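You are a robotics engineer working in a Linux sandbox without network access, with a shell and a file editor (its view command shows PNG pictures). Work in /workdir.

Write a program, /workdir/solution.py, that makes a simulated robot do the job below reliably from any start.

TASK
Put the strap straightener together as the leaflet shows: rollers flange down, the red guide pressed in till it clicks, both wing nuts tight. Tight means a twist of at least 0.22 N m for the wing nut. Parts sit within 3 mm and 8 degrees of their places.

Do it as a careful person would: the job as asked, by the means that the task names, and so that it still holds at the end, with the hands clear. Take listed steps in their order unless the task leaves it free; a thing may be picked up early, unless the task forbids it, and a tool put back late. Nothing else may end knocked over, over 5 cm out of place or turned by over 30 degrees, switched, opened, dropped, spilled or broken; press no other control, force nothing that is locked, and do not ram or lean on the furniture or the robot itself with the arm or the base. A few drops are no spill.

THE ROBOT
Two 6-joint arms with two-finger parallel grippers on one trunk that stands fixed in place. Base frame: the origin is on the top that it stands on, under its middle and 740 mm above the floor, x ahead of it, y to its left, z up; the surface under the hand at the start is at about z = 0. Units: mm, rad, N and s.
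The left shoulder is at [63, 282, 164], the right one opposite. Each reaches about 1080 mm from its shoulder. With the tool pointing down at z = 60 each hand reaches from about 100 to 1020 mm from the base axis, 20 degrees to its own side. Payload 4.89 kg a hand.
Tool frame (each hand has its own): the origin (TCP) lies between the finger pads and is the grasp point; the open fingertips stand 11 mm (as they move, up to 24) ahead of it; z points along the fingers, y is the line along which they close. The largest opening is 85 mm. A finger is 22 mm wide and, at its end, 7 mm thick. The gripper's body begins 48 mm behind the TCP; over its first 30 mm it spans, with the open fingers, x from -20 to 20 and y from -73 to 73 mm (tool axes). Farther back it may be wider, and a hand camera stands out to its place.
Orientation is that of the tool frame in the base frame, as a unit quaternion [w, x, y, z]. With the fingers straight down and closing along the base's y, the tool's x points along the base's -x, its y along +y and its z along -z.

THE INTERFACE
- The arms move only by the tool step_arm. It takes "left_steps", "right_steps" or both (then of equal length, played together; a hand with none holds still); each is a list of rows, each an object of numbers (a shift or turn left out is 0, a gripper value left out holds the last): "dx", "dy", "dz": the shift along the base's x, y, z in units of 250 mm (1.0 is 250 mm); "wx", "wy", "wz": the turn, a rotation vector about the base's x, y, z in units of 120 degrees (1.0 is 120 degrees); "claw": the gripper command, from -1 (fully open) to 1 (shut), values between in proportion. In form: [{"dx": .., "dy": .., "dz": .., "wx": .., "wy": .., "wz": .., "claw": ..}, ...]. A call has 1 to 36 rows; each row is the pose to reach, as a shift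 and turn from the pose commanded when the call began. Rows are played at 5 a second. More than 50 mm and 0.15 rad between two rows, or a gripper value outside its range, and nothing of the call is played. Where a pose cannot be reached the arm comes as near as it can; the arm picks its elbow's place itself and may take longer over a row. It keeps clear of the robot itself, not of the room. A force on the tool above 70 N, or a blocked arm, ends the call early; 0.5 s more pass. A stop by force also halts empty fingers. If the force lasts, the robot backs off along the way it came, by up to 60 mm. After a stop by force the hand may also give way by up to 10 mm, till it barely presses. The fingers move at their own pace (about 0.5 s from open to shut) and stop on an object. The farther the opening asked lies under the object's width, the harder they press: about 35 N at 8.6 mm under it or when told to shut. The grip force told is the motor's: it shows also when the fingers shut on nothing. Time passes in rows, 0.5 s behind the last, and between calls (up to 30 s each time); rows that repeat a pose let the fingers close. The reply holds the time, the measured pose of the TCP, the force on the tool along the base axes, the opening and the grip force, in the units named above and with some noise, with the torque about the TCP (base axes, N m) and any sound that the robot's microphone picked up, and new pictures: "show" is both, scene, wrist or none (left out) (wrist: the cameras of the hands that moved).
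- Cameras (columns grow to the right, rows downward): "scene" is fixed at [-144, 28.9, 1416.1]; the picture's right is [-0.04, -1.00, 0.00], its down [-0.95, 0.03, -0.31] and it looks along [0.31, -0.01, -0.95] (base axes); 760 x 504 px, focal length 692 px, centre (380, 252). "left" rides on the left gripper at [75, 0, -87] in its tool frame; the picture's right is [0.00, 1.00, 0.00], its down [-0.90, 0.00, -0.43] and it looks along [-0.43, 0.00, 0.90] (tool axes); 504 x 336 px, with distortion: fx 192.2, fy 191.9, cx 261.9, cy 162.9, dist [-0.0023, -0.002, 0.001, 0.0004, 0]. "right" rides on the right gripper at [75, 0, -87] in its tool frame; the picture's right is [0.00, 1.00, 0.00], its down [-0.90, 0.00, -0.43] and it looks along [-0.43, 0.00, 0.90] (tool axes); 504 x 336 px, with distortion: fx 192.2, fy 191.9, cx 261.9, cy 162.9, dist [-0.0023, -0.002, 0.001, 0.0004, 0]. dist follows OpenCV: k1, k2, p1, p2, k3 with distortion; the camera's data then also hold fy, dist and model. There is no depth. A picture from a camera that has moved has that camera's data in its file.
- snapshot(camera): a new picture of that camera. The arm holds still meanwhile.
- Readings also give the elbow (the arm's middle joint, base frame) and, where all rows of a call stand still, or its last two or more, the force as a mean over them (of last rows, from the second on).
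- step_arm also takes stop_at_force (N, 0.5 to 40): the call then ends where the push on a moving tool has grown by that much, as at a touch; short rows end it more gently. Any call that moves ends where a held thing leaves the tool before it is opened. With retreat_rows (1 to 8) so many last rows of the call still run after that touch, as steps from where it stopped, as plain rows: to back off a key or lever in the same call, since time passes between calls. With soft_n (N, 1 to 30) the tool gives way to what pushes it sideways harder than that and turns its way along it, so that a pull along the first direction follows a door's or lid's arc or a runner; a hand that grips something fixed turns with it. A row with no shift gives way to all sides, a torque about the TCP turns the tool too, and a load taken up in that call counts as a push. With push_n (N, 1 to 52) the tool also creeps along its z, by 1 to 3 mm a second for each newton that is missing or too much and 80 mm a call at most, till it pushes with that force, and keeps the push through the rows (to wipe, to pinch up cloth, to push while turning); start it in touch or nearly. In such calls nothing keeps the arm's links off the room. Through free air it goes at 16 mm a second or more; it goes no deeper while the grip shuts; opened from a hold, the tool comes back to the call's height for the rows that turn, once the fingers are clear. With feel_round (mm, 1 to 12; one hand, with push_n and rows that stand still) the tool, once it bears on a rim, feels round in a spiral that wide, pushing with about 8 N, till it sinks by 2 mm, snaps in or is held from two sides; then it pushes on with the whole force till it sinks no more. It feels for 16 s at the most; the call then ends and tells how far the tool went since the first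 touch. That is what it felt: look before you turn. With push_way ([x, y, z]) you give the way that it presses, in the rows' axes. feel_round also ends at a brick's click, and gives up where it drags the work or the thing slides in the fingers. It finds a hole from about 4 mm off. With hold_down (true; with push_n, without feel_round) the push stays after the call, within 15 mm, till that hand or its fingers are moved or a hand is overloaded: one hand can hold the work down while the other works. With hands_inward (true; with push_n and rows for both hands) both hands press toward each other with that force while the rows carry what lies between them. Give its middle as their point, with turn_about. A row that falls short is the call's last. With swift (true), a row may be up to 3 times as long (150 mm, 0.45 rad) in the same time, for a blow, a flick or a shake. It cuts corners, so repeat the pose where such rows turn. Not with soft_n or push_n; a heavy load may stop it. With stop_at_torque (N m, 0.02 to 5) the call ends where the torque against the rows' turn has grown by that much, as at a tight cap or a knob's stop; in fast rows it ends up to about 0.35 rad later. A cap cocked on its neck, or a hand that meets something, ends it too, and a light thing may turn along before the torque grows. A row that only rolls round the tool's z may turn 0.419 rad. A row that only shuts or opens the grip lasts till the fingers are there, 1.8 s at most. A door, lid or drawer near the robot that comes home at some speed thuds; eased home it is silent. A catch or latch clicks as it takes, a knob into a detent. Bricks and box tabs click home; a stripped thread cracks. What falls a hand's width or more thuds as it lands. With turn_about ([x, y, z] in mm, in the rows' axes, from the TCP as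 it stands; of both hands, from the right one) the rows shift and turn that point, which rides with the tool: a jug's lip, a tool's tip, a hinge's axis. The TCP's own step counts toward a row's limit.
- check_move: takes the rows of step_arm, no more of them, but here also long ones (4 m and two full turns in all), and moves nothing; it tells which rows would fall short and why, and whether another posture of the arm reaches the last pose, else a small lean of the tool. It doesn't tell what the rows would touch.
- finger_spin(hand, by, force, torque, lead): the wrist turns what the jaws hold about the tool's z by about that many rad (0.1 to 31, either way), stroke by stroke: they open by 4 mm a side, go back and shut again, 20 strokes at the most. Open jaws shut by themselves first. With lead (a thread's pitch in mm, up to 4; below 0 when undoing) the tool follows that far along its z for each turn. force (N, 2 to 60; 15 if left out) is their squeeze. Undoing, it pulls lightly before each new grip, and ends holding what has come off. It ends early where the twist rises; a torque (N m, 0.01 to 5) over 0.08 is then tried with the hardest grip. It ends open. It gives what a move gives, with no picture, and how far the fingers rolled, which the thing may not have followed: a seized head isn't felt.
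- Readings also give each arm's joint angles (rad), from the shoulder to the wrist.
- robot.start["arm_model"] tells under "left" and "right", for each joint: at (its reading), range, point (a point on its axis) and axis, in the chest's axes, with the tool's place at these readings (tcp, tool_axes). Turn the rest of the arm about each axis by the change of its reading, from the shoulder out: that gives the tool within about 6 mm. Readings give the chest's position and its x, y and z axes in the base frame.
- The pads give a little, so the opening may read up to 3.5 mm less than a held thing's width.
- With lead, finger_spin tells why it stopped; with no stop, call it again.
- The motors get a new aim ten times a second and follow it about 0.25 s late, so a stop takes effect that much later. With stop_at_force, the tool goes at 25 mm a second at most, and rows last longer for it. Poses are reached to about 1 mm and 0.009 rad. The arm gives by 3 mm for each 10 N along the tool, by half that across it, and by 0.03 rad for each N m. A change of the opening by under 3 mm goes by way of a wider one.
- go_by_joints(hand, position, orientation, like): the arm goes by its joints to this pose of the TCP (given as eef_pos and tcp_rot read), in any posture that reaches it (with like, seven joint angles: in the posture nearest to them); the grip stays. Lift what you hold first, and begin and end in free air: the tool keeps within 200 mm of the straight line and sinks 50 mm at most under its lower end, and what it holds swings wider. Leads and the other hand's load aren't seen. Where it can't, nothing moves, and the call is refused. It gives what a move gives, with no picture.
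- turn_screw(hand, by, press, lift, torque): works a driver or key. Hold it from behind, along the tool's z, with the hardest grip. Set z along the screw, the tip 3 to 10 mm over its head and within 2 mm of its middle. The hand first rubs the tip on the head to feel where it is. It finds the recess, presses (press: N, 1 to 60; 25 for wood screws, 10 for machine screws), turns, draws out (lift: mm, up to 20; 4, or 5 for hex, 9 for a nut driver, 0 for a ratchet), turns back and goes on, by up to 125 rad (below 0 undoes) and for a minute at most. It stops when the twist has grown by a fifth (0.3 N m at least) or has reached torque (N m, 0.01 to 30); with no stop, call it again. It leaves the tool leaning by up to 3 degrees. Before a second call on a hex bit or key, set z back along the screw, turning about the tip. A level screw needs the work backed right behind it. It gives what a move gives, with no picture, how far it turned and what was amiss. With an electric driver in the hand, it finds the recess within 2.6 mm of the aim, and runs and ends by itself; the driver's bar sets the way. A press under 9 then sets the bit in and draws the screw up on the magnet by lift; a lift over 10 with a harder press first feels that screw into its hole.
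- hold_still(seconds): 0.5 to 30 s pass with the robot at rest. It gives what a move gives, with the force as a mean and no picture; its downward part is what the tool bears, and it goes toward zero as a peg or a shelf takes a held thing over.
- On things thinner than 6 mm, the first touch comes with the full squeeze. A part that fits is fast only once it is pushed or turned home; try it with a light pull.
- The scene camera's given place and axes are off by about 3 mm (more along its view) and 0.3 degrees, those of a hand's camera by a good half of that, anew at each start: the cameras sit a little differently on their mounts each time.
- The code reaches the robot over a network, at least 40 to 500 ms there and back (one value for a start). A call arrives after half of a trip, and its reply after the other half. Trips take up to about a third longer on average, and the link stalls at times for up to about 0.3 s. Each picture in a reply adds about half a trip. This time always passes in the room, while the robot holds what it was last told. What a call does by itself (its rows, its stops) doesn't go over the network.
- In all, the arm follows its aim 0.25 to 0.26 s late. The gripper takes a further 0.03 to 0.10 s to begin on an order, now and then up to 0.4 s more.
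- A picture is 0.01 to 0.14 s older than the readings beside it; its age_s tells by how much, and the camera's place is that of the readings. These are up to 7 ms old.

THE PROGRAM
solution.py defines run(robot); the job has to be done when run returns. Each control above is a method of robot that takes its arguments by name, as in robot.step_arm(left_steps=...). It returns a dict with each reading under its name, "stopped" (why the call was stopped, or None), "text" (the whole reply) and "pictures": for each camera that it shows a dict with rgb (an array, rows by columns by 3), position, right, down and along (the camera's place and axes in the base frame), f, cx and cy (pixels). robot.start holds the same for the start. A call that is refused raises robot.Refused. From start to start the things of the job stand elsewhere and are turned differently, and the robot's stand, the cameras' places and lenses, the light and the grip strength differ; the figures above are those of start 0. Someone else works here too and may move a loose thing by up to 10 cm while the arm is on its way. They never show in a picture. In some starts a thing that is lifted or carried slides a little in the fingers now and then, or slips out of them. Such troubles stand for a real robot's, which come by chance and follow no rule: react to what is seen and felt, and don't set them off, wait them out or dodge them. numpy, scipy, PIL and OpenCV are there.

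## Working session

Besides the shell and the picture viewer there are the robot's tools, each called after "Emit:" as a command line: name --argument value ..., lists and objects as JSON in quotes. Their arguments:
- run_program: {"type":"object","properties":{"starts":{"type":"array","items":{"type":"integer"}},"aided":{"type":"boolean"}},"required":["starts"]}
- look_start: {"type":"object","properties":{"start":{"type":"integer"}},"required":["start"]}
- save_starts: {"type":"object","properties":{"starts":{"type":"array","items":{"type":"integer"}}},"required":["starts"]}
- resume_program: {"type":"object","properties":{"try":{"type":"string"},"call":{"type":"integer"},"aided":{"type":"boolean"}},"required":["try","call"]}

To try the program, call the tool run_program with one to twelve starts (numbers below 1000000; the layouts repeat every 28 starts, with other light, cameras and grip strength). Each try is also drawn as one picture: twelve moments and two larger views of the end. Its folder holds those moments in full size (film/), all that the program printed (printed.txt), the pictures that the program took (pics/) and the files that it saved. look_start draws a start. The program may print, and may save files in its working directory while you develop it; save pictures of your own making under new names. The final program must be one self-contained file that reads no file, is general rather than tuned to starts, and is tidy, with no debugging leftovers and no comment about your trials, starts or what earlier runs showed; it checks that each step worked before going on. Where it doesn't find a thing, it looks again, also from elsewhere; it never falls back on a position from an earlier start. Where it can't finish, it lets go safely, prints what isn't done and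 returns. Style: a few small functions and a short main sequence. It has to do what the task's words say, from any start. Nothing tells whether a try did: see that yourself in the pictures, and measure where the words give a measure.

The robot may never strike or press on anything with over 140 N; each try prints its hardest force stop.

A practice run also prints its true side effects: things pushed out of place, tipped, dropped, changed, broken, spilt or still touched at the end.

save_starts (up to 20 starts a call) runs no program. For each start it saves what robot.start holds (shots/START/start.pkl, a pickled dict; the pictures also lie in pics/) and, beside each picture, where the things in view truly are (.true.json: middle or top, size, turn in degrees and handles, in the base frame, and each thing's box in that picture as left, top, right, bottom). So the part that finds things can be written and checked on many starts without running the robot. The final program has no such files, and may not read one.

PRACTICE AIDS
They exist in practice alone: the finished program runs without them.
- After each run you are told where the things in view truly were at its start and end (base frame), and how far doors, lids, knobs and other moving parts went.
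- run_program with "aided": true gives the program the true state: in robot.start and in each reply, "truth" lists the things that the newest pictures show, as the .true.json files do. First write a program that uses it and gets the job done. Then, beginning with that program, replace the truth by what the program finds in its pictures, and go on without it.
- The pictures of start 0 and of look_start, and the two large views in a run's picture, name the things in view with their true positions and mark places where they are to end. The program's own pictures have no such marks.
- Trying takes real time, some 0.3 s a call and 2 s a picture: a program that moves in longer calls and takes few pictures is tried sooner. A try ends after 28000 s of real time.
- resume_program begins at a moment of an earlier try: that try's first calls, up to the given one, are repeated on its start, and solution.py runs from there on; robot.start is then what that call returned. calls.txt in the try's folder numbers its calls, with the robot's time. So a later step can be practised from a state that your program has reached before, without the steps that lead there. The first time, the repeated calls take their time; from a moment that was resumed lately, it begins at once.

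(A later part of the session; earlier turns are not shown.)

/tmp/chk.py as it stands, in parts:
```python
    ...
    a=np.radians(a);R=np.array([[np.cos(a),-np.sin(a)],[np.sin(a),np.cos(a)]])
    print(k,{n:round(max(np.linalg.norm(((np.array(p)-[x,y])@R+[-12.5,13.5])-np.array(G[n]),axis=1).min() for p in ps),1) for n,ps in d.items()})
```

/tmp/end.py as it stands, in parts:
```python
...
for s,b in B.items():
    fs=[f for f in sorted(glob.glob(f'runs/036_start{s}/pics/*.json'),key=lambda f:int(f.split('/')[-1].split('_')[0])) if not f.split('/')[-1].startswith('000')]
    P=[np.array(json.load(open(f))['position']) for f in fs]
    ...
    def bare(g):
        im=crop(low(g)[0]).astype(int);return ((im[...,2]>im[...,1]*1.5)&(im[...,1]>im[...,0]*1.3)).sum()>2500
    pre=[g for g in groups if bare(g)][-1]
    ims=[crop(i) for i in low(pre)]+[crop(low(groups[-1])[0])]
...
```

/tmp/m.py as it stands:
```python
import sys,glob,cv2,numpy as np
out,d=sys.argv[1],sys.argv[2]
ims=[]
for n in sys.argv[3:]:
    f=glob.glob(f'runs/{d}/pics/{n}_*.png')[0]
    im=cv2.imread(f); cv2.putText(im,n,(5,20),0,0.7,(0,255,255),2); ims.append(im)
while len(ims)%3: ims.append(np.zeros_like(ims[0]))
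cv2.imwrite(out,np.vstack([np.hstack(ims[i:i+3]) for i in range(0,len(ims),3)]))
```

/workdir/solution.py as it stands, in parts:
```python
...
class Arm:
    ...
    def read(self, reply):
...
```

Emit:
run_program --starts '[86,94,95,96,97,98,99,100,101,102,103]'

```text
start 86: the program ran to its end; ended at 1591 s after 849 calls; force stops 0; side effects: none; picture: runs/038_start86/film.png
truly, at the start (base frame, mm): straightener base middle [270.0, -37.0, 30.0], turned -84.0 degrees; roller middle [276.0, 313.0, 11.0], turned 167.0 degrees; axle middle [68.0, 182.0, 28.0], turned -88.0 degrees; roller middle [375.0, -156.0, 11.0], turned -128.0 degrees; roller middle [104.0, -31.0, 11.0], turned 83.0 degrees; roller middle [18.0, -237.0, 11.0], turned 35.0 degrees; roller middle [139.0, 154.0, 11.0], turned -97.0 degrees; brass spacer middle [339.0, -281.0, 11.0], turned 74.0 degrees; brass spacer middle [115.0, -126.0, 11.0], turned -163.0 degrees; cover plate middle [376.0, 1.0, 17.0], turned -90.0 degrees; wing nut middle [227.0, -301.0, 10.0], turned -7.0 degrees; strap guide middle [441.0, -132.0, 17.0], turned -107.0 degrees; leaflet middle [586.0, -30.0, 133.0], turned -93.0 degrees; basket handle middle [260.0, -465.0, 65.0], turned -90.0 degrees; woven hamper middle [600.0, 400.0, 90.0], turned -85.0 degrees; brass pin middle [285.0, -415.0, 23.0], turned -90.0 degrees
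truly, at the end (base frame, mm): straightener base middle [269.0, -36.0, 30.0], turned -84.0 degrees; axle middle [263.0, -106.0, 30.0], turned -68.0 degrees; roller middle [263.0, -106.0, 29.0], turned 72.0 degrees; axle middle [287.0, -75.0, 30.0], turned -45.0 degrees; axle middle [251.0, 5.0, 30.0], turned -46.0 degrees; roller middle [251.0, 6.0, 29.0], turned 74.0 degrees; axle middle [257.0, -50.0, 30.0], turned -69.0 degrees; axle middle [281.0, -19.0, 30.0], turned -68.0 degrees; roller middle [258.0, -50.0, 29.0], turned -36.0 degrees; cover plate middle [273.0, -48.0, 43.0], turned -84.0 degrees; wing nut middle [280.0, 41.0, 56.0], turned 140.0 degrees; wing nut middle [299.0, -134.0, 56.0], turned 122.0 degrees; strap guide middle [257.0, 75.0, 25.0], turned 97.0 degrees; plate rest middle [376.0, 1.0, 7.0], turned -90.0 degrees; axle holder middle [68.0, 152.0, 10.0], turned -89.0 degrees; leaflet middle [586.0, -30.0, 133.0], turned -93.0 degrees
stopped in row 1 (left hand): the held thing left the tool; the commanded pose is now the measured one
The straightener is put together.

start 94: the program ran to its end; ended at 1314 s after 807 calls; force stops 0; side effects: none; picture: runs/038_start94/film.png
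truly, at the start (base frame, mm): straightener base middle [260.0, -28.0, 30.0], turned -90.0 degrees; roller middle [164.0, 14.0, 11.0], turned 57.0 degrees; roller middle [212.0, -279.0, 11.0], turned 0.0 degrees; roller middle [207.0, 237.0, 11.0], turned -43.0 degrees; roller middle [357.0, -264.0, 11.0], turned -11.0 degrees; roller middle [463.0, -8.0, 11.0], turned -45.0 degrees; brass spacer middle [155.0, -184.0, 11.0], turned -91.0 degrees; cover plate middle [366.0, -19.0, 17.0], turned -85.0 degrees; wing nut middle [375.0, -146.0, 10.0], turned 3.0 degrees; wing nut middle [143.0, -121.0, 10.0], turned 158.0 degrees; strap guide middle [298.0, -348.0, 17.0], turned -75.0 degrees; woven hamper middle [600.0, 400.0, 90.0], turned -85.0 degrees; leaflet middle [602.0, -173.0, 133.0], turned -90.0 degrees; plate rest middle [365.0, -19.0, 7.0], turned -85.0 degrees
truly, at the end (base frame, mm): straightener base middle [259.0, -27.0, 30.0], turned -90.0 degrees; axle middle [246.0, -95.0, 30.0], turned -65.0 degrees; roller middle [246.0, 16.0, 29.0], turned 56.0 degrees; axle middle [273.0, -67.0, 30.0], turned -35.0 degrees; axle middle [246.0, -39.0, 30.0], turned -43.0 degrees; roller middle [246.0, -95.0, 29.0], turned 10.0 degrees; axle middle [272.0, -11.0, 30.0], turned -17.0 degrees; axle middle [245.0, 16.0, 30.0], turned -32.0 degrees; roller middle [246.0, -39.0, 29.0], turned -28.0 degrees; cover plate middle [261.0, -39.0, 43.0], turned -90.0 degrees; wing nut middle [279.0, -127.0, 56.0], turned 125.0 degrees; wing nut middle [278.0, 49.0, 56.0], turned -136.0 degrees; strap guide middle [259.0, 85.0, 25.0], turned -89.0 degrees; plate rest middle [366.0, -19.0, 7.0], turned -85.0 degrees; axle holder middle [303.0, 270.0, 10.0], turned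 -66.0 degrees; leaflet middle [602.0, -173.0, 133.0], turned -90.0 degrees
stopped in row 6 (left hand): the held thing left the tool; the commanded pose is now the measured one
stopped in row 2 (left hand): the held thing left the tool; the commanded pose is now the measured one
The straightener is put together.

start 95: the program ran to its end; ended at 1312 s after 762 calls; force stops 0; side effects: none; picture: runs/038_start95/film.png
truly, at the start (base frame, mm): straightener base middle [199.0, -84.0, 30.0], turned -77.0 degrees; roller middle [190.0, 127.0, 11.0], turned -146.0 degrees; roller middle [203.0, -327.0, 11.0], turned 150.0 degrees; roller middle [302.0, 175.0, 11.0], turned -13.0 degrees; roller middle [223.0, -256.0, 11.0], turned -153.0 degrees; roller middle [398.0, 39.0, 11.0], turned -157.0 degrees; brass spacer middle [44.0, -145.0, 11.0], turned 163.0 degrees; brass spacer middle [8.0, -96.0, 11.0], turned -64.0 degrees; cover plate middle [326.0, -90.0, 17.0], turned -90.0 degrees; wing nut middle [380.0, -321.0, 10.0], turned 22.0 degrees; strap guide middle [380.0, -228.0, 17.0], turned -20.0 degrees; leaflet middle [553.0, -40.0, 133.0], turned -85.0 degrees; woven hamper middle [550.0, 350.0, 90.0], turned -85.0 degrees; plate rest middle [325.0, -90.0, 7.0], turned -90.0 degrees; leaflet middle [559.0, -690.0, 133.0], turned -90.0 degrees
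truly, at the end (base frame, mm): straightener base middle [198.0, -83.0, 30.0], turned -76.0 degrees; axle middle [201.0, -153.0, 30.0], turned -30.0 degrees; roller middle [174.0, -44.0, 29.0], turned -147.0 degrees; axle middle [221.0, -119.0, 30.0], turned -62.0 degrees; roller middle [221.0, -119.0, 29.0], turned 89.0 degrees; axle middle [188.0, -98.0, 30.0], turned -30.0 degrees; roller middle [201.0, -153.0, 29.0], turned -13.0 degrees; axle middle [207.0, -65.0, 30.0], turned -26.0 degrees; roller middle [207.0, -65.0, 29.0], turned -161.0 degrees; axle middle [174.0, -44.0, 30.0], turned -61.0 degrees; roller middle [188.0, -98.0, 29.0], turned -140.0 degrees; cover plate middle [203.0, -94.0, 43.0], turned -77.0 degrees; wing nut middle [198.0, -5.0, 56.0], turned -55.0 degrees; wing nut middle [240.0, -176.0, 56.0], turned -146.0 degrees; strap guide middle [171.0, 25.0, 25.0], turned -76.0 degrees; plate rest middle [325.0, -90.0, 7.0], turned -90.0 degrees
stopped in row 19 (left hand): the held thing left the tool; the commanded pose is now the measured one
The straightener is put together.

start 96: the program ran to its end; ended at 1301 s after 728 calls; force stops 0; side effects: none; picture: runs/038_start96/film.png
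truly, at the start (base frame, mm): straightener base middle [277.0, -17.0, 30.0], turned -89.0 degrees; roller middle [265.0, 157.0, 11.0], turned 162.0 degrees; roller middle [129.0, -75.0, 11.0], turned 168.0 degrees; roller middle [365.0, 115.0, 11.0], turned -103.0 degrees; roller middle [401.0, -178.0, 11.0], turned 165.0 degrees; roller middle [109.0, 83.0, 11.0], turned 104.0 degrees; brass spacer middle [219.0, -190.0, 11.0], turned -60.0 degrees; brass spacer middle [177.0, -1.0, 11.0], turned 81.0 degrees; cover plate middle [378.0, -27.0, 17.0], turned -92.0 degrees; wing nut middle [149.0, -202.0, 10.0], turned -106.0 degrees; wing nut middle [440.0, -116.0, 10.0], turned 88.0 degrees; strap guide middle [43.0, -231.0, 17.0], turned 135.0 degrees; woven hamper middle [600.0, 400.0, 90.0], turned -85.0 degrees; leaflet middle [621.0, 39.0, 133.0], turned -90.0 degrees; plate rest middle [377.0, -27.0, 7.0], turned -92.0 degrees; axle holder middle [175.0, 206.0, 10.0], turned -89.0 degrees
truly, at the end (base frame, mm): straightener base middle [276.0, -17.0, 30.0], turned -88.0 degrees; axle middle [265.0, -86.0, 30.0], turned -45.0 degrees; roller middle [263.0, -29.0, 29.0], turned 155.0 degrees; axle middle [291.0, -57.0, 30.0], turned -72.0 degrees; roller middle [290.0, -1.0, 29.0], turned 155.0 degrees; axle middle [263.0, -29.0, 30.0], turned -73.0 degrees; roller middle [262.0, 26.0, 29.0], turned -96.0 degrees; axle middle [289.0, -1.0, 30.0], turned -58.0 degrees; roller middle [291.0, -57.0, 29.0], turned -161.0 degrees; axle middle [262.0, 26.0, 30.0], turned -94.0 degrees; roller middle [265.0, -86.0, 29.0], turned 62.0 degrees; cover plate middle [279.0, -29.0, 43.0], turned -88.0 degrees; wing nut middle [298.0, -117.0, 56.0], turned 33.0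 degrees; wing nut middle [293.0, 59.0, 56.0], turned 140.0 degrees; strap guide middle [273.0, 95.0, 25.0], turned -89.0 degrees; plate rest middle [377.0, -27.0, 7.0], turned -92.0 degrees
The straightener is put together.

start 97: the program ran to its end; ended at 1181 s after 659 calls; force stops 0; side effects: none; picture: runs/038_start97/film.png
truly, at the start (base frame, mm): straightener base middle [263.0, -65.0, 30.0], turned -86.0 degrees; axle middle [246.0, 284.0, 28.0], turned -78.0 degrees; roller middle [136.0, 36.0, 11.0], turned 70.0 degrees; axle middle [252.0, 255.0, 28.0], turned -78.0 degrees; roller middle [165.0, -93.0, 11.0], turned 16.0 degrees; axle middle [258.0, 225.0, 28.0], turned -78.0 degrees; roller middle [25.0, 182.0, 11.0], turned -51.0 degrees; axle middle [265.0, 196.0, 28.0], turned -78.0 degrees; roller middle [94.0, -266.0, 11.0], turned -39.0 degrees; axle middle [271.0, 167.0, 28.0], turned -78.0 degrees; roller middle [345.0, 204.0, 11.0], turned 167.0 degrees; brass spacer middle [393.0, -133.0, 11.0], turned -27.0 degrees; brass spacer middle [408.0, -175.0, 11.0], turned -137.0 degrees; cover plate middle [371.0, 36.0, 17.0], turned -88.0 degrees; wing nut middle [447.0, 52.0, 10.0], turned -42.0 degrees; wing nut middle [292.0, -271.0, 10.0], turned -104.0 degrees
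truly, at the end (base frame, mm): straightener base middle [261.0, -65.0, 30.0], turned -86.0 degrees; axle middle [253.0, -134.0, 30.0], turned -65.0 degrees; roller middle [245.0, -23.0, 29.0], turned 105.0 degrees; axle middle [278.0, -104.0, 30.0], turned -43.0 degrees; roller middle [274.0, -48.0, 29.0], turned 18.0 degrees; axle middle [249.0, -79.0, 30.0], turned -40.0 degrees; roller middle [249.0, -79.0, 29.0], turned 30.0 degrees; axle middle [274.0, -49.0, 30.0], turned -61.0 degrees; roller middle [278.0, -104.0, 29.0], turned 16.0 degrees; axle middle [245.0, -23.0, 30.0], turned -49.0 degrees; roller middle [253.0, -134.0, 29.0], turned -146.0 degrees; cover plate middle [265.0, -78.0, 43.0], turned -86.0 degrees; wing nut middle [288.0, -164.0, 56.0], turned 32.0 degrees; wing nut middle [275.0, 12.0, 56.0], turned 52.0 degrees; strap guide middle [253.0, 46.0, 25.0], turned -85.0 degrees; plate rest middle [371.0, 36.0, 7.0], turned -88.0 degrees
The straightener is put together.

start 98: the program ran to its end; ended at 1481 s after 861 calls; force stops 0; side effects: none; picture: runs/038_start98/film.png
truly, at the start (base frame, mm): straightener base middle [262.0, 27.0, 30.0], turned -91.0 degrees; roller middle [390.0, 235.0, 11.0], turned 93.0 degrees; roller middle [263.0, -177.0, 11.0], turned 4.0 degrees; roller middle [133.0, -26.0, 11.0], turned 141.0 degrees; roller middle [392.0, -77.0, 11.0], turned -29.0 degrees; roller middle [255.0, 223.0, 11.0], turned 39.0 degrees; brass spacer middle [-2.0, -294.0, 11.0], turned -166.0 degrees; brass spacer middle [340.0, -248.0, 11.0], turned -82.0 degrees; cover plate middle [386.0, 65.0, 17.0], turned -92.0 degrees; wing nut middle [174.0, -106.0, 10.0], turned 80.0 degrees; wing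 nut middle [404.0, -293.0, 10.0], turned -8.0 degrees; strap guide middle [378.0, -131.0, 17.0], turned -125.0 degrees; leaflet middle [549.0, 6.0, 133.0], turned -91.0 degrees; brass pin middle [285.0, -365.0, 23.0], turned -90.0 degrees; plate rest middle [385.0, 65.0, 7.0], turned -92.0 degrees; basket handle middle [260.0, -415.0, 65.0], turned -90.0 degrees
truly, at the end (base frame, mm): straightener base middle [262.0, 28.0, 30.0], turned -90.0 degrees; axle middle [248.0, -41.0, 30.0], turned -77.0 degrees; roller middle [248.0, -41.0, 29.0], turned 43.0 degrees; axle middle [275.0, -13.0, 30.0], turned -59.0 degrees; axle middle [248.0, 15.0, 30.0], turned -46.0 degrees; roller middle [249.0, 71.0, 29.0], turned 133.0 degrees; axle middle [275.0, 43.0, 30.0], turned -46.0 degrees; axle middle [248.0, 71.0, 30.0], turned -45.0 degrees; roller middle [249.0, 16.0, 29.0], turned -43.0 degrees; cover plate middle [264.0, 16.0, 43.0], turned -90.0 degrees; wing nut middle [281.0, 103.0, 56.0], turned -120.0 degrees; wing nut middle [280.0, -73.0, 56.0], turned 127.0 degrees; strap guide middle [262.0, 139.0, 25.0], turned -90.0 degrees; plate rest middle [386.0, 65.0, 7.0], turned -92.0 degrees; axle holder middle [99.0, 188.0, 10.0], turned -85.0 degrees; leaflet middle [549.0, 6.0, 133.0], turned -91.0 degrees
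stopped in row 4 (right hand): the held thing left the tool; the commanded pose is now the measured one
the fingers did not close on the part
The straightener is put together.

start 99: the program ran to its end; ended at 4243 s after 3044 calls; force stops 0; side effects: none; picture: runs/038_start99/film.png
truly, at the start (base frame, mm): straightener base middle [263.0, 585.0, 30.0], turned -88.0 degrees; axle middle [79.0, 771.0, 28.0], turned -73.0 degrees; roller middle [366.0, 811.0, 11.0], turned -105.0 degrees; axle middle [88.0, 742.0, 28.0], turned -73.0 degrees; roller middle [10.0, 299.0, 11.0], turned 12.0 degrees; axle middle [97.0, 714.0, 28.0], turned -73.0 degrees; roller middle [182.0, 850.0, 11.0], turned -76.0 degrees; axle middle [106.0, 685.0, 28.0], turned -73.0 degrees; roller middle [257.0, 405.0, 11.0], turned 78.0 degrees; axle middle [115.0, 656.0, 28.0], turned -73.0 degrees; roller middle [146.0, 932.0, 11.0], turned -78.0 degrees; brass spacer middle [434.0, 338.0, 11.0], turned -85.0 degrees; brass spacer middle [378.0, 289.0, 11.0], turned -100.0 degrees; cover plate middle [393.0, 493.0, 17.0], turned -87.0 degrees; wing nut middle [180.0, 613.0, 10.0], turned -176.0 degrees; wing nut middle [253.0, 327.0, 10.0], turned -55.0 degrees
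truly, at the end (base frame, mm): straightener base middle [263.0, 585.0, 30.0], turned -87.0 degrees; axle middle [252.0, 515.0, 30.0], turned -45.0 degrees; roller middle [247.0, 627.0, 29.0], turned -97.0 degrees; axle middle [278.0, 545.0, 30.0], turned -177.0 degrees; axle middle [250.0, 571.0, 30.0], turned 169.0 degrees; roller middle [250.0, 571.0, 29.0], turned -74.0 degrees; axle middle [276.0, 601.0, 30.0], turned -65.0 degrees; axle middle [247.0, 627.0, 30.0], turned -42.0 degrees; roller middle [253.0, 515.0, 29.0], turned -83.0 degrees; brass spacer middle [278.0, 661.0, 29.0], turned -77.0 degrees; brass spacer middle [286.0, 485.0, 29.0], turned -56.0 degrees; cover plate middle [266.0, 573.0, 43.0], turned -87.0 degrees; wing nut middle [278.0, 661.0, 56.0], turned -13.0 degrees; wing nut middle [292.0, 374.0, 10.0], turned -60.0 degrees; strap guide middle [258.0, 696.0, 25.0], turned -88.0 degrees; plate rest middle [392.0, 493.0, 7.0], turned -87.0 degrees
Not done: wing nut

start 100: the program ran to its end; ended at 1276 s after 758 calls; force stops 0; side effects: none; picture: runs/038_start100/film.png
truly, at the start (base frame, mm): straightener base middle [271.0, -100.0, 30.0], turned -94.0 degrees; roller middle [401.0, 154.0, 11.0], turned 29.0 degrees; roller middle [105.0, -135.0, 11.0], turned 49.0 degrees; roller middle [134.0, 23.0, 11.0], turned 140.0 degrees; roller middle [439.0, -357.0, 11.0], turned 110.0 degrees; roller middle [140.0, 135.0, 11.0], turned 138.0 degrees; brass spacer middle [383.0, -305.0, 11.0], turned 73.0 degrees; brass spacer middle [125.0, -193.0, 11.0], turned -2.0 degrees; cover plate middle [388.0, -59.0, 17.0], turned -103.0 degrees; wing nut middle [176.0, -121.0, 10.0], turned 163.0 degrees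; wing nut middle [248.0, -362.0, 10.0], turned -104.0 degrees; strap guide middle [417.0, -415.0, 17.0], turned 16.0 degrees; leaflet middle [566.0, -86.0, 133.0], turned -86.0 degrees; leaflet middle [609.0, -690.0, 133.0], turned -90.0 degrees; plate rest middle [387.0, -59.0, 7.0], turned -103.0 degrees; basket handle middle [260.0, -515.0, 65.0], turned -90.0 degrees
truly, at the end (base frame, mm): straightener base middle [270.0, -100.0, 30.0], turned -94.0 degrees; axle middle [253.0, -167.0, 30.0], turned -78.0 degrees; roller middle [253.0, -167.0, 29.0], turned -48.0 degrees; axle middle [281.0, -141.0, 30.0], turned -82.0 degrees; roller middle [285.0, -85.0, 29.0], turned 68.0 degrees; axle middle [256.0, -111.0, 30.0], turned -79.0 degrees; roller middle [260.0, -56.0, 29.0], turned 178.0 degrees; axle middle [284.0, -85.0, 30.0], turned -50.0 degrees; roller middle [281.0, -140.0, 29.0], turned 127.0 degrees; axle middle [259.0, -55.0, 30.0], turned -50.0 degrees; roller middle [256.0, -112.0, 29.0], turned 144.0 degrees; cover plate middle [272.0, -113.0, 43.0], turned -94.0 degrees; wing nut middle [294.0, -25.0, 56.0], turned -48.0 degrees; wing nut middle [283.0, -201.0, 56.0], turned 35.0 degrees; strap guide middle [277.0, 12.0, 25.0], turned -94.0 degrees; plate rest middle [387.0, -59.0, 7.0], turned -103.0 degrees
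the part has gone
The straightener is put together.

start 101: the program ran to its end; ended at 1302 s after 759 calls; force stops 0; side effects: none; picture: runs/038_start101/film.png
truly, at the start (base frame, mm): straightener base middle [256.0, -16.0, 30.0], turned -90.0 degrees; roller middle [328.0, 187.0, 11.0], turned 151.0 degrees; roller middle [168.0, -181.0, 11.0], turned -162.0 degrees; roller middle [348.0, 289.0, 11.0], turned 152.0 degrees; roller middle [279.0, -275.0, 11.0], turned -9.0 degrees; roller middle [256.0, 341.0, 11.0], turned -118.0 degrees; brass spacer middle [268.0, -188.0, 11.0], turned 5.0 degrees; brass spacer middle [97.0, -75.0, 11.0], turned -124.0 degrees; cover plate middle [388.0, -50.0, 17.0], turned -99.0 degrees; wing nut middle [126.0, 43.0, 10.0], turned -102.0 degrees; wing nut middle [230.0, -341.0, 10.0], turned 179.0 degrees; strap guide middle [341.0, -226.0, 17.0], turned -19.0 degrees; woven hamper middle [600.0, 400.0, 90.0], turned -85.0 degrees; leaflet middle [575.0, -162.0, 133.0], turned -91.0 degrees; plate rest middle [387.0, -50.0, 7.0], turned -99.0 degrees
truly, at the end (base frame, mm): straightener base middle [254.0, -16.0, 30.0], turned -91.0 degrees; axle middle [240.0, -84.0, 30.0], turned -105.0 degrees; roller middle [241.0, 28.0, 29.0], turned 164.0 degrees; axle middle [267.0, -56.0, 30.0], turned -95.0 degrees; axle middle [240.0, -28.0, 30.0], turned -74.0 degrees; roller middle [240.0, -28.0, 29.0], turned 168.0 degrees; axle middle [241.0, 28.0, 30.0], turned -48.0 degrees; axle middle [268.0, 0.0, 30.0], turned -75.0 degrees; roller middle [240.0, -84.0, 29.0], turned -135.0 degrees; cover plate middle [256.0, -29.0, 43.0], turned -91.0 degrees; wing nut middle [274.0, 60.0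, 56.0], turned -128.0 degrees; wing nut middle [272.0, -116.0, 56.0], turned -53.0 degrees; strap guide middle [255.0, 96.0, 25.0], turned 90.0 degrees; plate rest middle [388.0, -50.0, 7.0], turned -99.0 degrees; axle holder middle [76.0, 197.0, 10.0], turned -119.0 degrees; leaflet middle [575.0, -162.0, 133.0], turned -91.0 degrees
stopped in row 6 (right hand): the held thing left the tool; the commanded pose is now the measured one
The straightener is put together.

start 102: the program ran to its end; ended at 1371 s after 712 calls; force stops 0; side effects: none; picture: runs/038_start102/film.png
truly, at the start (base frame, mm): straightener base middle [248.0, 11.0, 30.0], turned -84.0 degrees; roller middle [217.0, 245.0, 11.0], turned -79.0 degrees; roller middle [100.0, -11.0, 11.0], turned 146.0 degrees; roller middle [385.0, 265.0, 11.0], turned -12.0 degrees; roller middle [62.0, -119.0, 11.0], turned -152.0 degrees; roller middle [294.0, 237.0, 11.0], turned -127.0 degrees; brass spacer middle [112.0, -119.0, 11.0], turned 104.0 degrees; brass spacer middle [189.0, -264.0, 11.0], turned -144.0 degrees; cover plate middle [367.0, 6.0, 17.0], turned -99.0 degrees; wing nut middle [159.0, -80.0, 10.0], turned 127.0 degrees; wing nut middle [237.0, -263.0, 10.0], turned 159.0 degrees; strap guide middle [291.0, -179.0, 17.0], turned -131.0 degrees; woven hamper middle [600.0, 450.0, 90.0], turned -85.0 degrees; leaflet middle [619.0, 99.0, 133.0], turned -90.0 degrees; plate rest middle [366.0, 6.0, 7.0], turned -99.0 degrees; basket handle middle [260.0, -415.0, 65.0], turned -90.0 degrees
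truly, at the end (base frame, mm): straightener base middle [247.0, 11.0, 30.0], turned -84.0 degrees; axle middle [241.0, -59.0, 30.0], turned -78.0 degrees; roller middle [229.0, 52.0, 29.0], turned -106.0 degrees; axle middle [264.0, -28.0, 30.0], turned -80.0 degrees; axle middle [235.0, -3.0, 30.0], turned -49.0 degrees; roller middle [235.0, -4.0, 29.0], turned -14.0 degrees; axle middle [258.0, 27.0, 30.0], turned -73.0 degrees; axle middle [229.0, 52.0, 30.0], turned -68.0 degrees; roller middle [241.0, -59.0, 29.0], turned -128.0 degrees; cover plate middle [250.0, -2.0, 43.0], turned -84.0 degrees; wing nut middle [257.0, 88.0, 56.0], turned -123.0 degrees; wing nut middle [276.0, -87.0, 56.0], turned -51.0 degrees; strap guide middle [234.0, 122.0, 25.0], turned -83.0 degrees; plate rest middle [366.0, 6.0, 7.0], turned -99.0 degrees; axle holder middle [123.0, 196.0, 10.0], turned -85.0 degrees; leaflet middle [619.0, 99.0, 133.0], turned -90.0 degrees
the part has gone
The straightener is put together.

start 103: the program ran to its end; ended at 1257 s after 733 calls; force stops 0; side effects: none; picture: runs/038_start103/film.png
truly, at the start (base frame, mm): straightener base middle [255.0, 51.0, 30.0], turned -82.0 degrees; axle middle [251.0, 369.0, 28.0], turned -110.0 degrees; roller middle [379.0, 285.0, 11.0], turned -156.0 degrees; axle middle [241.0, 341.0, 28.0], turned -110.0 degrees; roller middle [399.0, -194.0, 11.0], turned -25.0 degrees; axle middle [230.0, 313.0, 28.0], turned -110.0 degrees; roller middle [323.0, 473.0, 11.0], turned 127.0 degrees; axle middle [220.0, 285.0, 28.0], turned -110.0 degrees; roller middle [158.0, 167.0, 11.0], turned 179.0 degrees; axle middle [209.0, 257.0, 28.0], turned -110.0 degrees;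 roller middle [70.0, 168.0, 11.0], turned -139.0 degrees; brass spacer middle [450.0, 23.0, 11.0], turned -110.0 degrees; brass spacer middle [327.0, -159.0, 11.0], turned 73.0 degrees; cover plate middle [374.0, 87.0, 17.0], turned -97.0 degrees; wing nut middle [221.0, -117.0, 10.0], turned 171.0 degrees; wing nut middle [51.0, -197.0, 10.0], turned -34.0 degrees
truly, at the end (base frame, mm): straightener base middle [254.0, 52.0, 30.0], turned -82.0 degrees; axle middle [250.0, -18.0, 30.0], turned -92.0 degrees; roller middle [242.0, 37.0, 29.0], turned -147.0 degrees; axle middle [273.0, 13.0, 30.0], turned -119.0 degrees; axle middle [242.0, 37.0, 30.0], turned -67.0 degrees; roller middle [250.0, -18.0, 29.0], turned 140.0 degrees; axle middle [265.0, 69.0, 30.0], turned -98.0 degrees; axle middle [234.0, 93.0, 30.0], turned -78.0 degrees; roller middle [234.0, 93.0, 29.0], turned -152.0 degrees; cover plate middle [258.0, 40.0, 43.0], turned -82.0 degrees; wing nut middle [262.0, 129.0, 56.0], turned -33.0 degrees; wing nut middle [286.0, -45.0, 56.0], turned 125.0 degrees; strap guide middle [238.0, 162.0, 25.0], turned 98.0 degrees; plate rest middle [374.0, 87.0, 7.0], turned -97.0 degrees; axle holder middle [230.0, 313.0, 10.0], turned -110.0 degrees; leaflet middle [589.0, -3.0, 133.0], turned -93.0 degrees
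The straightener is put together.
```

```bash
cd /workdir && cmp solution.py cand_038.py && echo same; python - <<'E'
import re
s=open('/tmp/end.py').read().replace('036_start','038_start')
s=re.sub(r'B=\{.*\}','B={86:(269,-36),94:(259,-27),95:(198,-83),96:(276,-17),97:(261,-65),98:(262,28),99:(263,585),100:(270,-100),101:(254,-16),102:(247,11),103:(254,52)}',s,1)
s=s.replace("pre=[g for g in groups if bare(g)][-1]","pre=([g for g in groups if bare(g)] or groups)[-1]")
exec(s)
c=open('/tmp/chk.py').read()
D={86:((269,-36,-84),dict(a=[(263,-106),(287,-75),(251,5),(257,-50),(281,-19)],r=[(263,-106),(251,6),(258,-50)],c=[(273,-48)],n=[(280,41),(299,-134)],g=[(257,75)])),
94:((259,-27,-90),dict(a=[(246,-95),(273,-67),(246,-39),(272,-11),(245,16)],r=[(246,16),(246,-95),(246,-39)],c=[(261,-39)],n=[(279,-127),(278,49)],g=[(259,85)])),
95:((198,-83,-76),dict(a=[(201,-153),(221,-119),(188,-98),(207,-65),(174,-44)],c=[(203,-94)],n=[(198,-5),(240,-176)],g=[(171,25)])),
96:((276,-17,-88),dict(a=[(265,-86),(291,-57),(263,-29),(289,-1),(262,26)],r=[(290,-1)],c=[(279,-29)],n=[(298,-117),(293,59)],g=[(273,95)])),
97:((261,-65,-86),dict(a=[(253,-134),(278,-104),(249,-79),(274,-49),(245,-23)],r=[(274,-48)],c=[(265,-78)],n=[(288,-164),(275,12)],g=[(253,46)])),
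98:((262,28,-90),dict(a=[(248,-41),(275,-13),(248,15),(275,43),(248,71)],r=[(249,71),(249,16)],c=[(264,16)],n=[(281,103),(280,-73)],g=[(262,139)])),
100:((270,-100,-94),dict(a=[(253,-167),(281,-141),(256,-111),(284,-85),(259,-55)],r=[(285,-85),(260,-56),(281,-140),(256,-112)],c=[(272,-113)],n=[(294,-25),(283,-201)],g=[(277,12)])),
101:((254,-16,-91),dict(a=[(240,-84),(267,-56),(240,-28),(241,28),(268,0)],c=[(256,-29)],n=[(274,60),(272,-116)],g=[(255,96)])),
102:((247,11,-84),dict(a=[(241,-59),(264,-28),(235,-3),(258,27),(229,52)],r=[(235,-4)],c=[(250,-2)],n=[(257,88),(276,-87)],g=[(234,122)])),
103:((254,52,-82),dict(a=[(250,-18),(273,13),(242,37),(265,69),(234,93)],c=[(258,40)],n=[(262,129),(286,-45)],g=[(238,162)]))}
exec(c[c.index('P=[('):].replace('round(max','float(round(max').replace(',1) for n',',1)) for n'))
E
L=$(ls runs/038_start99/pics/*.png | sed 's/.*\///;s/_.*//' | sort -n | tail -12 | tr '\n' ' '); python /tmp/m.py v/s99.png 038_start99 $L
```

```text
same
86 {'a': 0.9, 'r': 1.1, 'c': 0.3, 'n': 0.6, 'g': 0.4}
94 {'a': 0.7, 'r': 0.7, 'c': 0.7, 'n': 1.1, 'g': 0.5}
95 {'a': 0.5, 'c': 0.7, 'n': 0.8, 'g': 0.2}
96 {'a': 1.0, 'r': 1.0, 'c': 0.4, 'n': 0.7, 'g': 1.1}
97 {'a': 0.8, 'r': 0.9, 'c': 0.9, 'n': 1.0, 'g': 0.3}
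98 {'a': 0.7, 'r': 0.7, 'c': 0.7, 'n': 1.1, 'g': 0.5}
100 {'a': 1.3, 'r': 1.4, 'c': 0.5, 'n': 1.2, 'g': 1.1}
101 {'a': 0.8, 'c': 0.5, 'n': 1.1, 'g': 1.1}
102 {'a': 1.2, 'r': 1.2, 'c': 1.1, 'n': 1.0, 'g': 1.3}
103 {'a': 0.8, 'c': 0.2, 'n': 0.8, 'g': 0.6}
<stdin>:3: DeprecationWarning: 'count' is passed as positional argument
```

View /workdir/v/a.png

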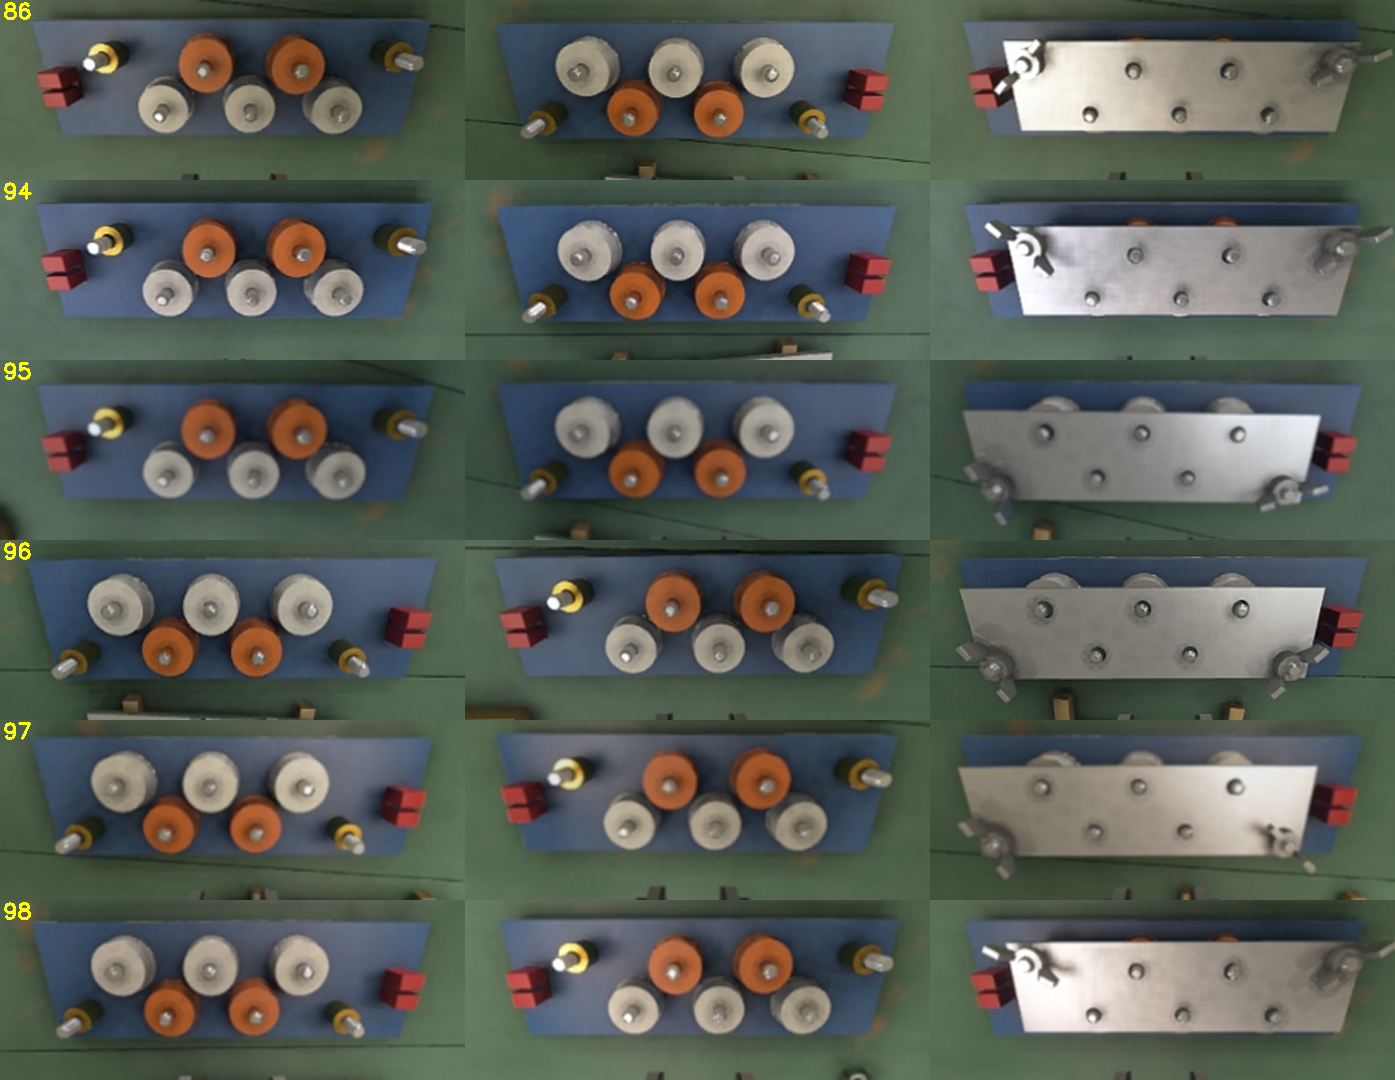

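View /workdir/v/b.png

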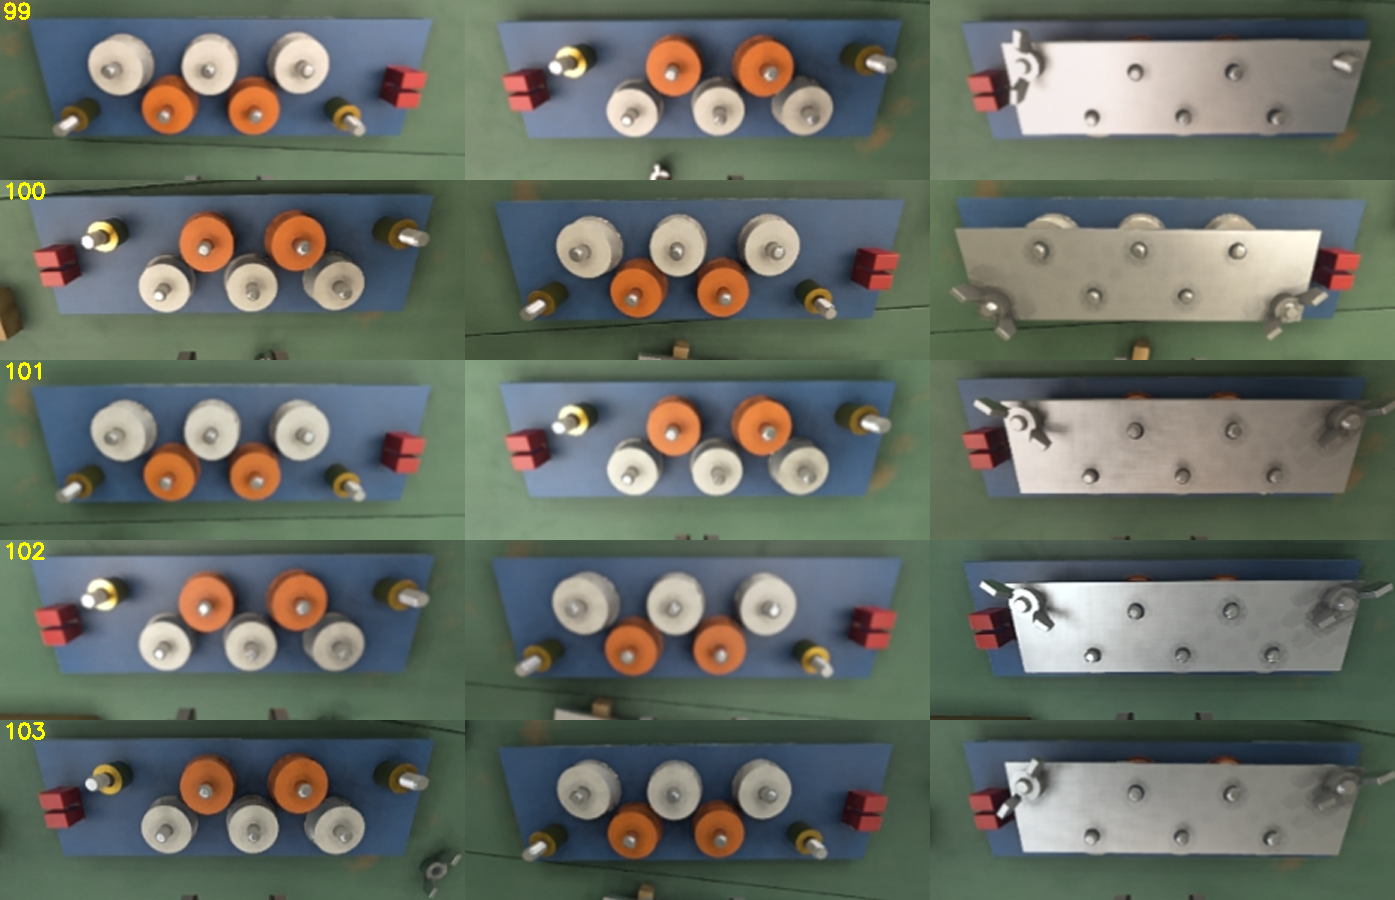

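View /workdir/v/s99.png

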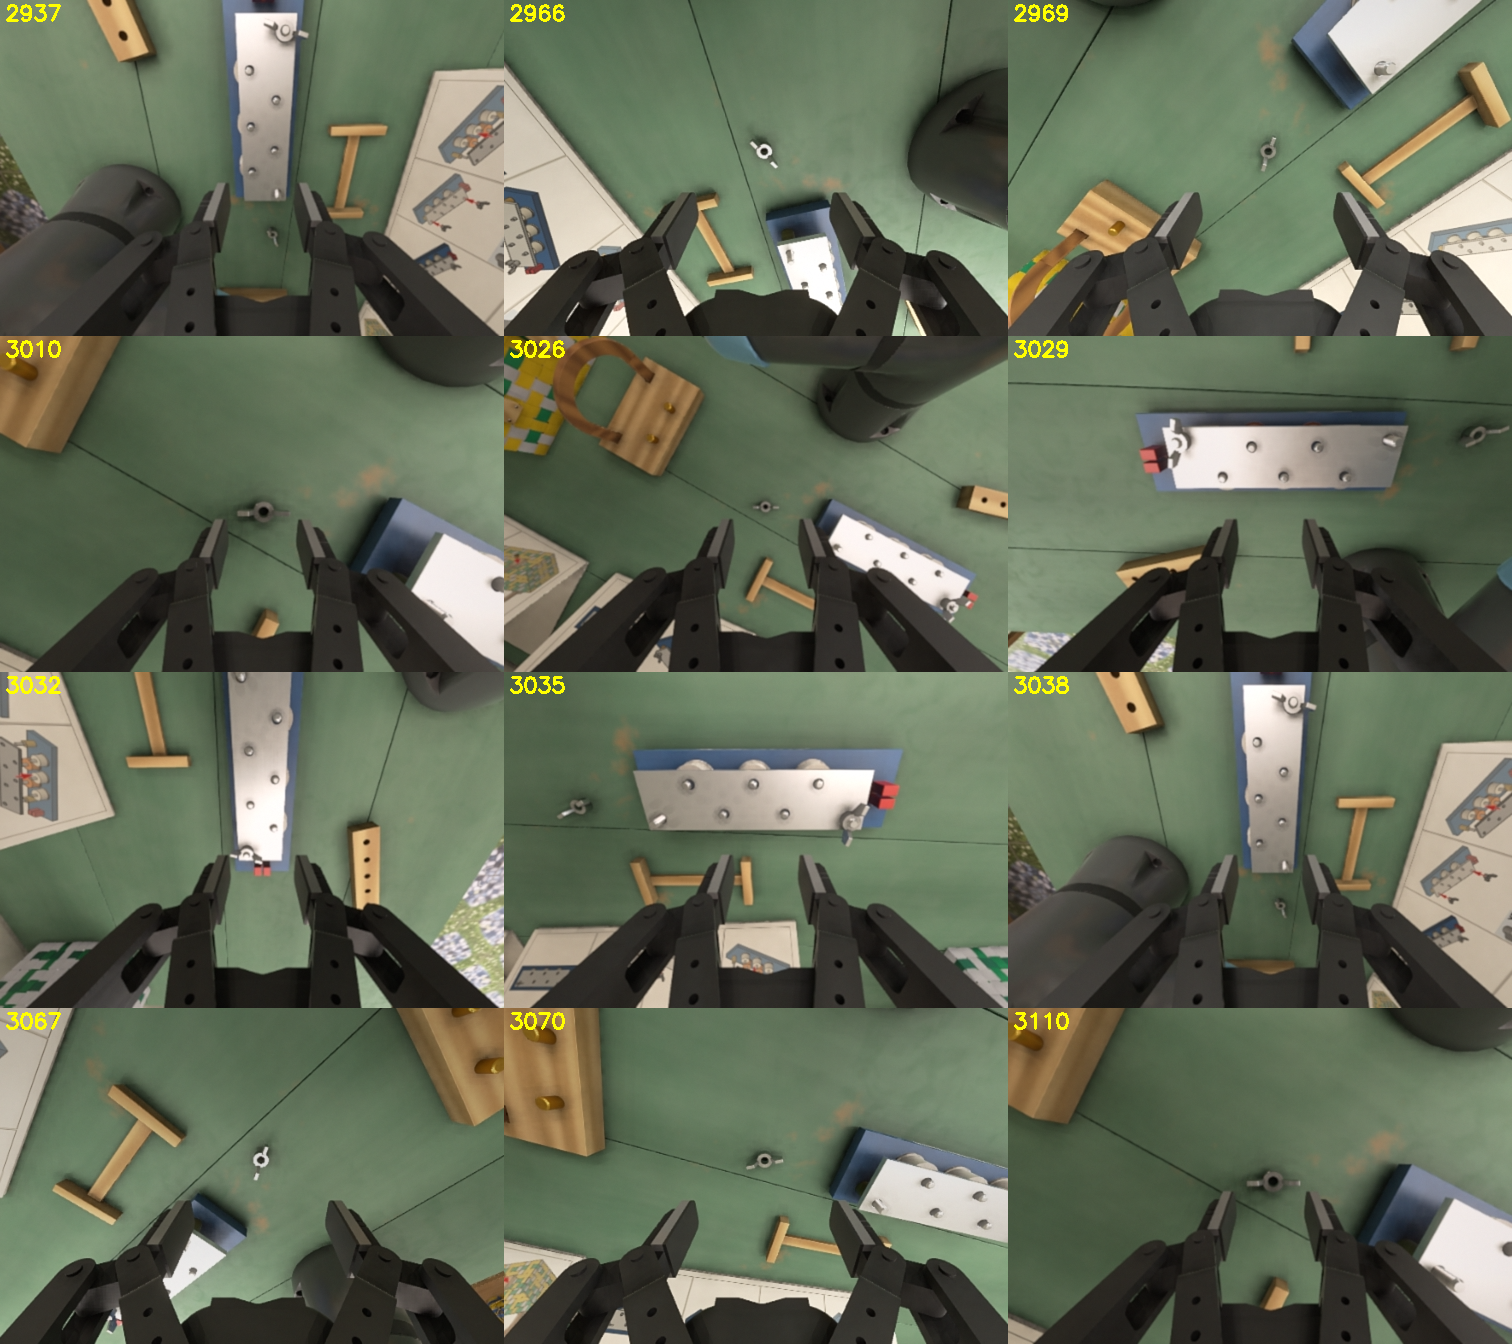

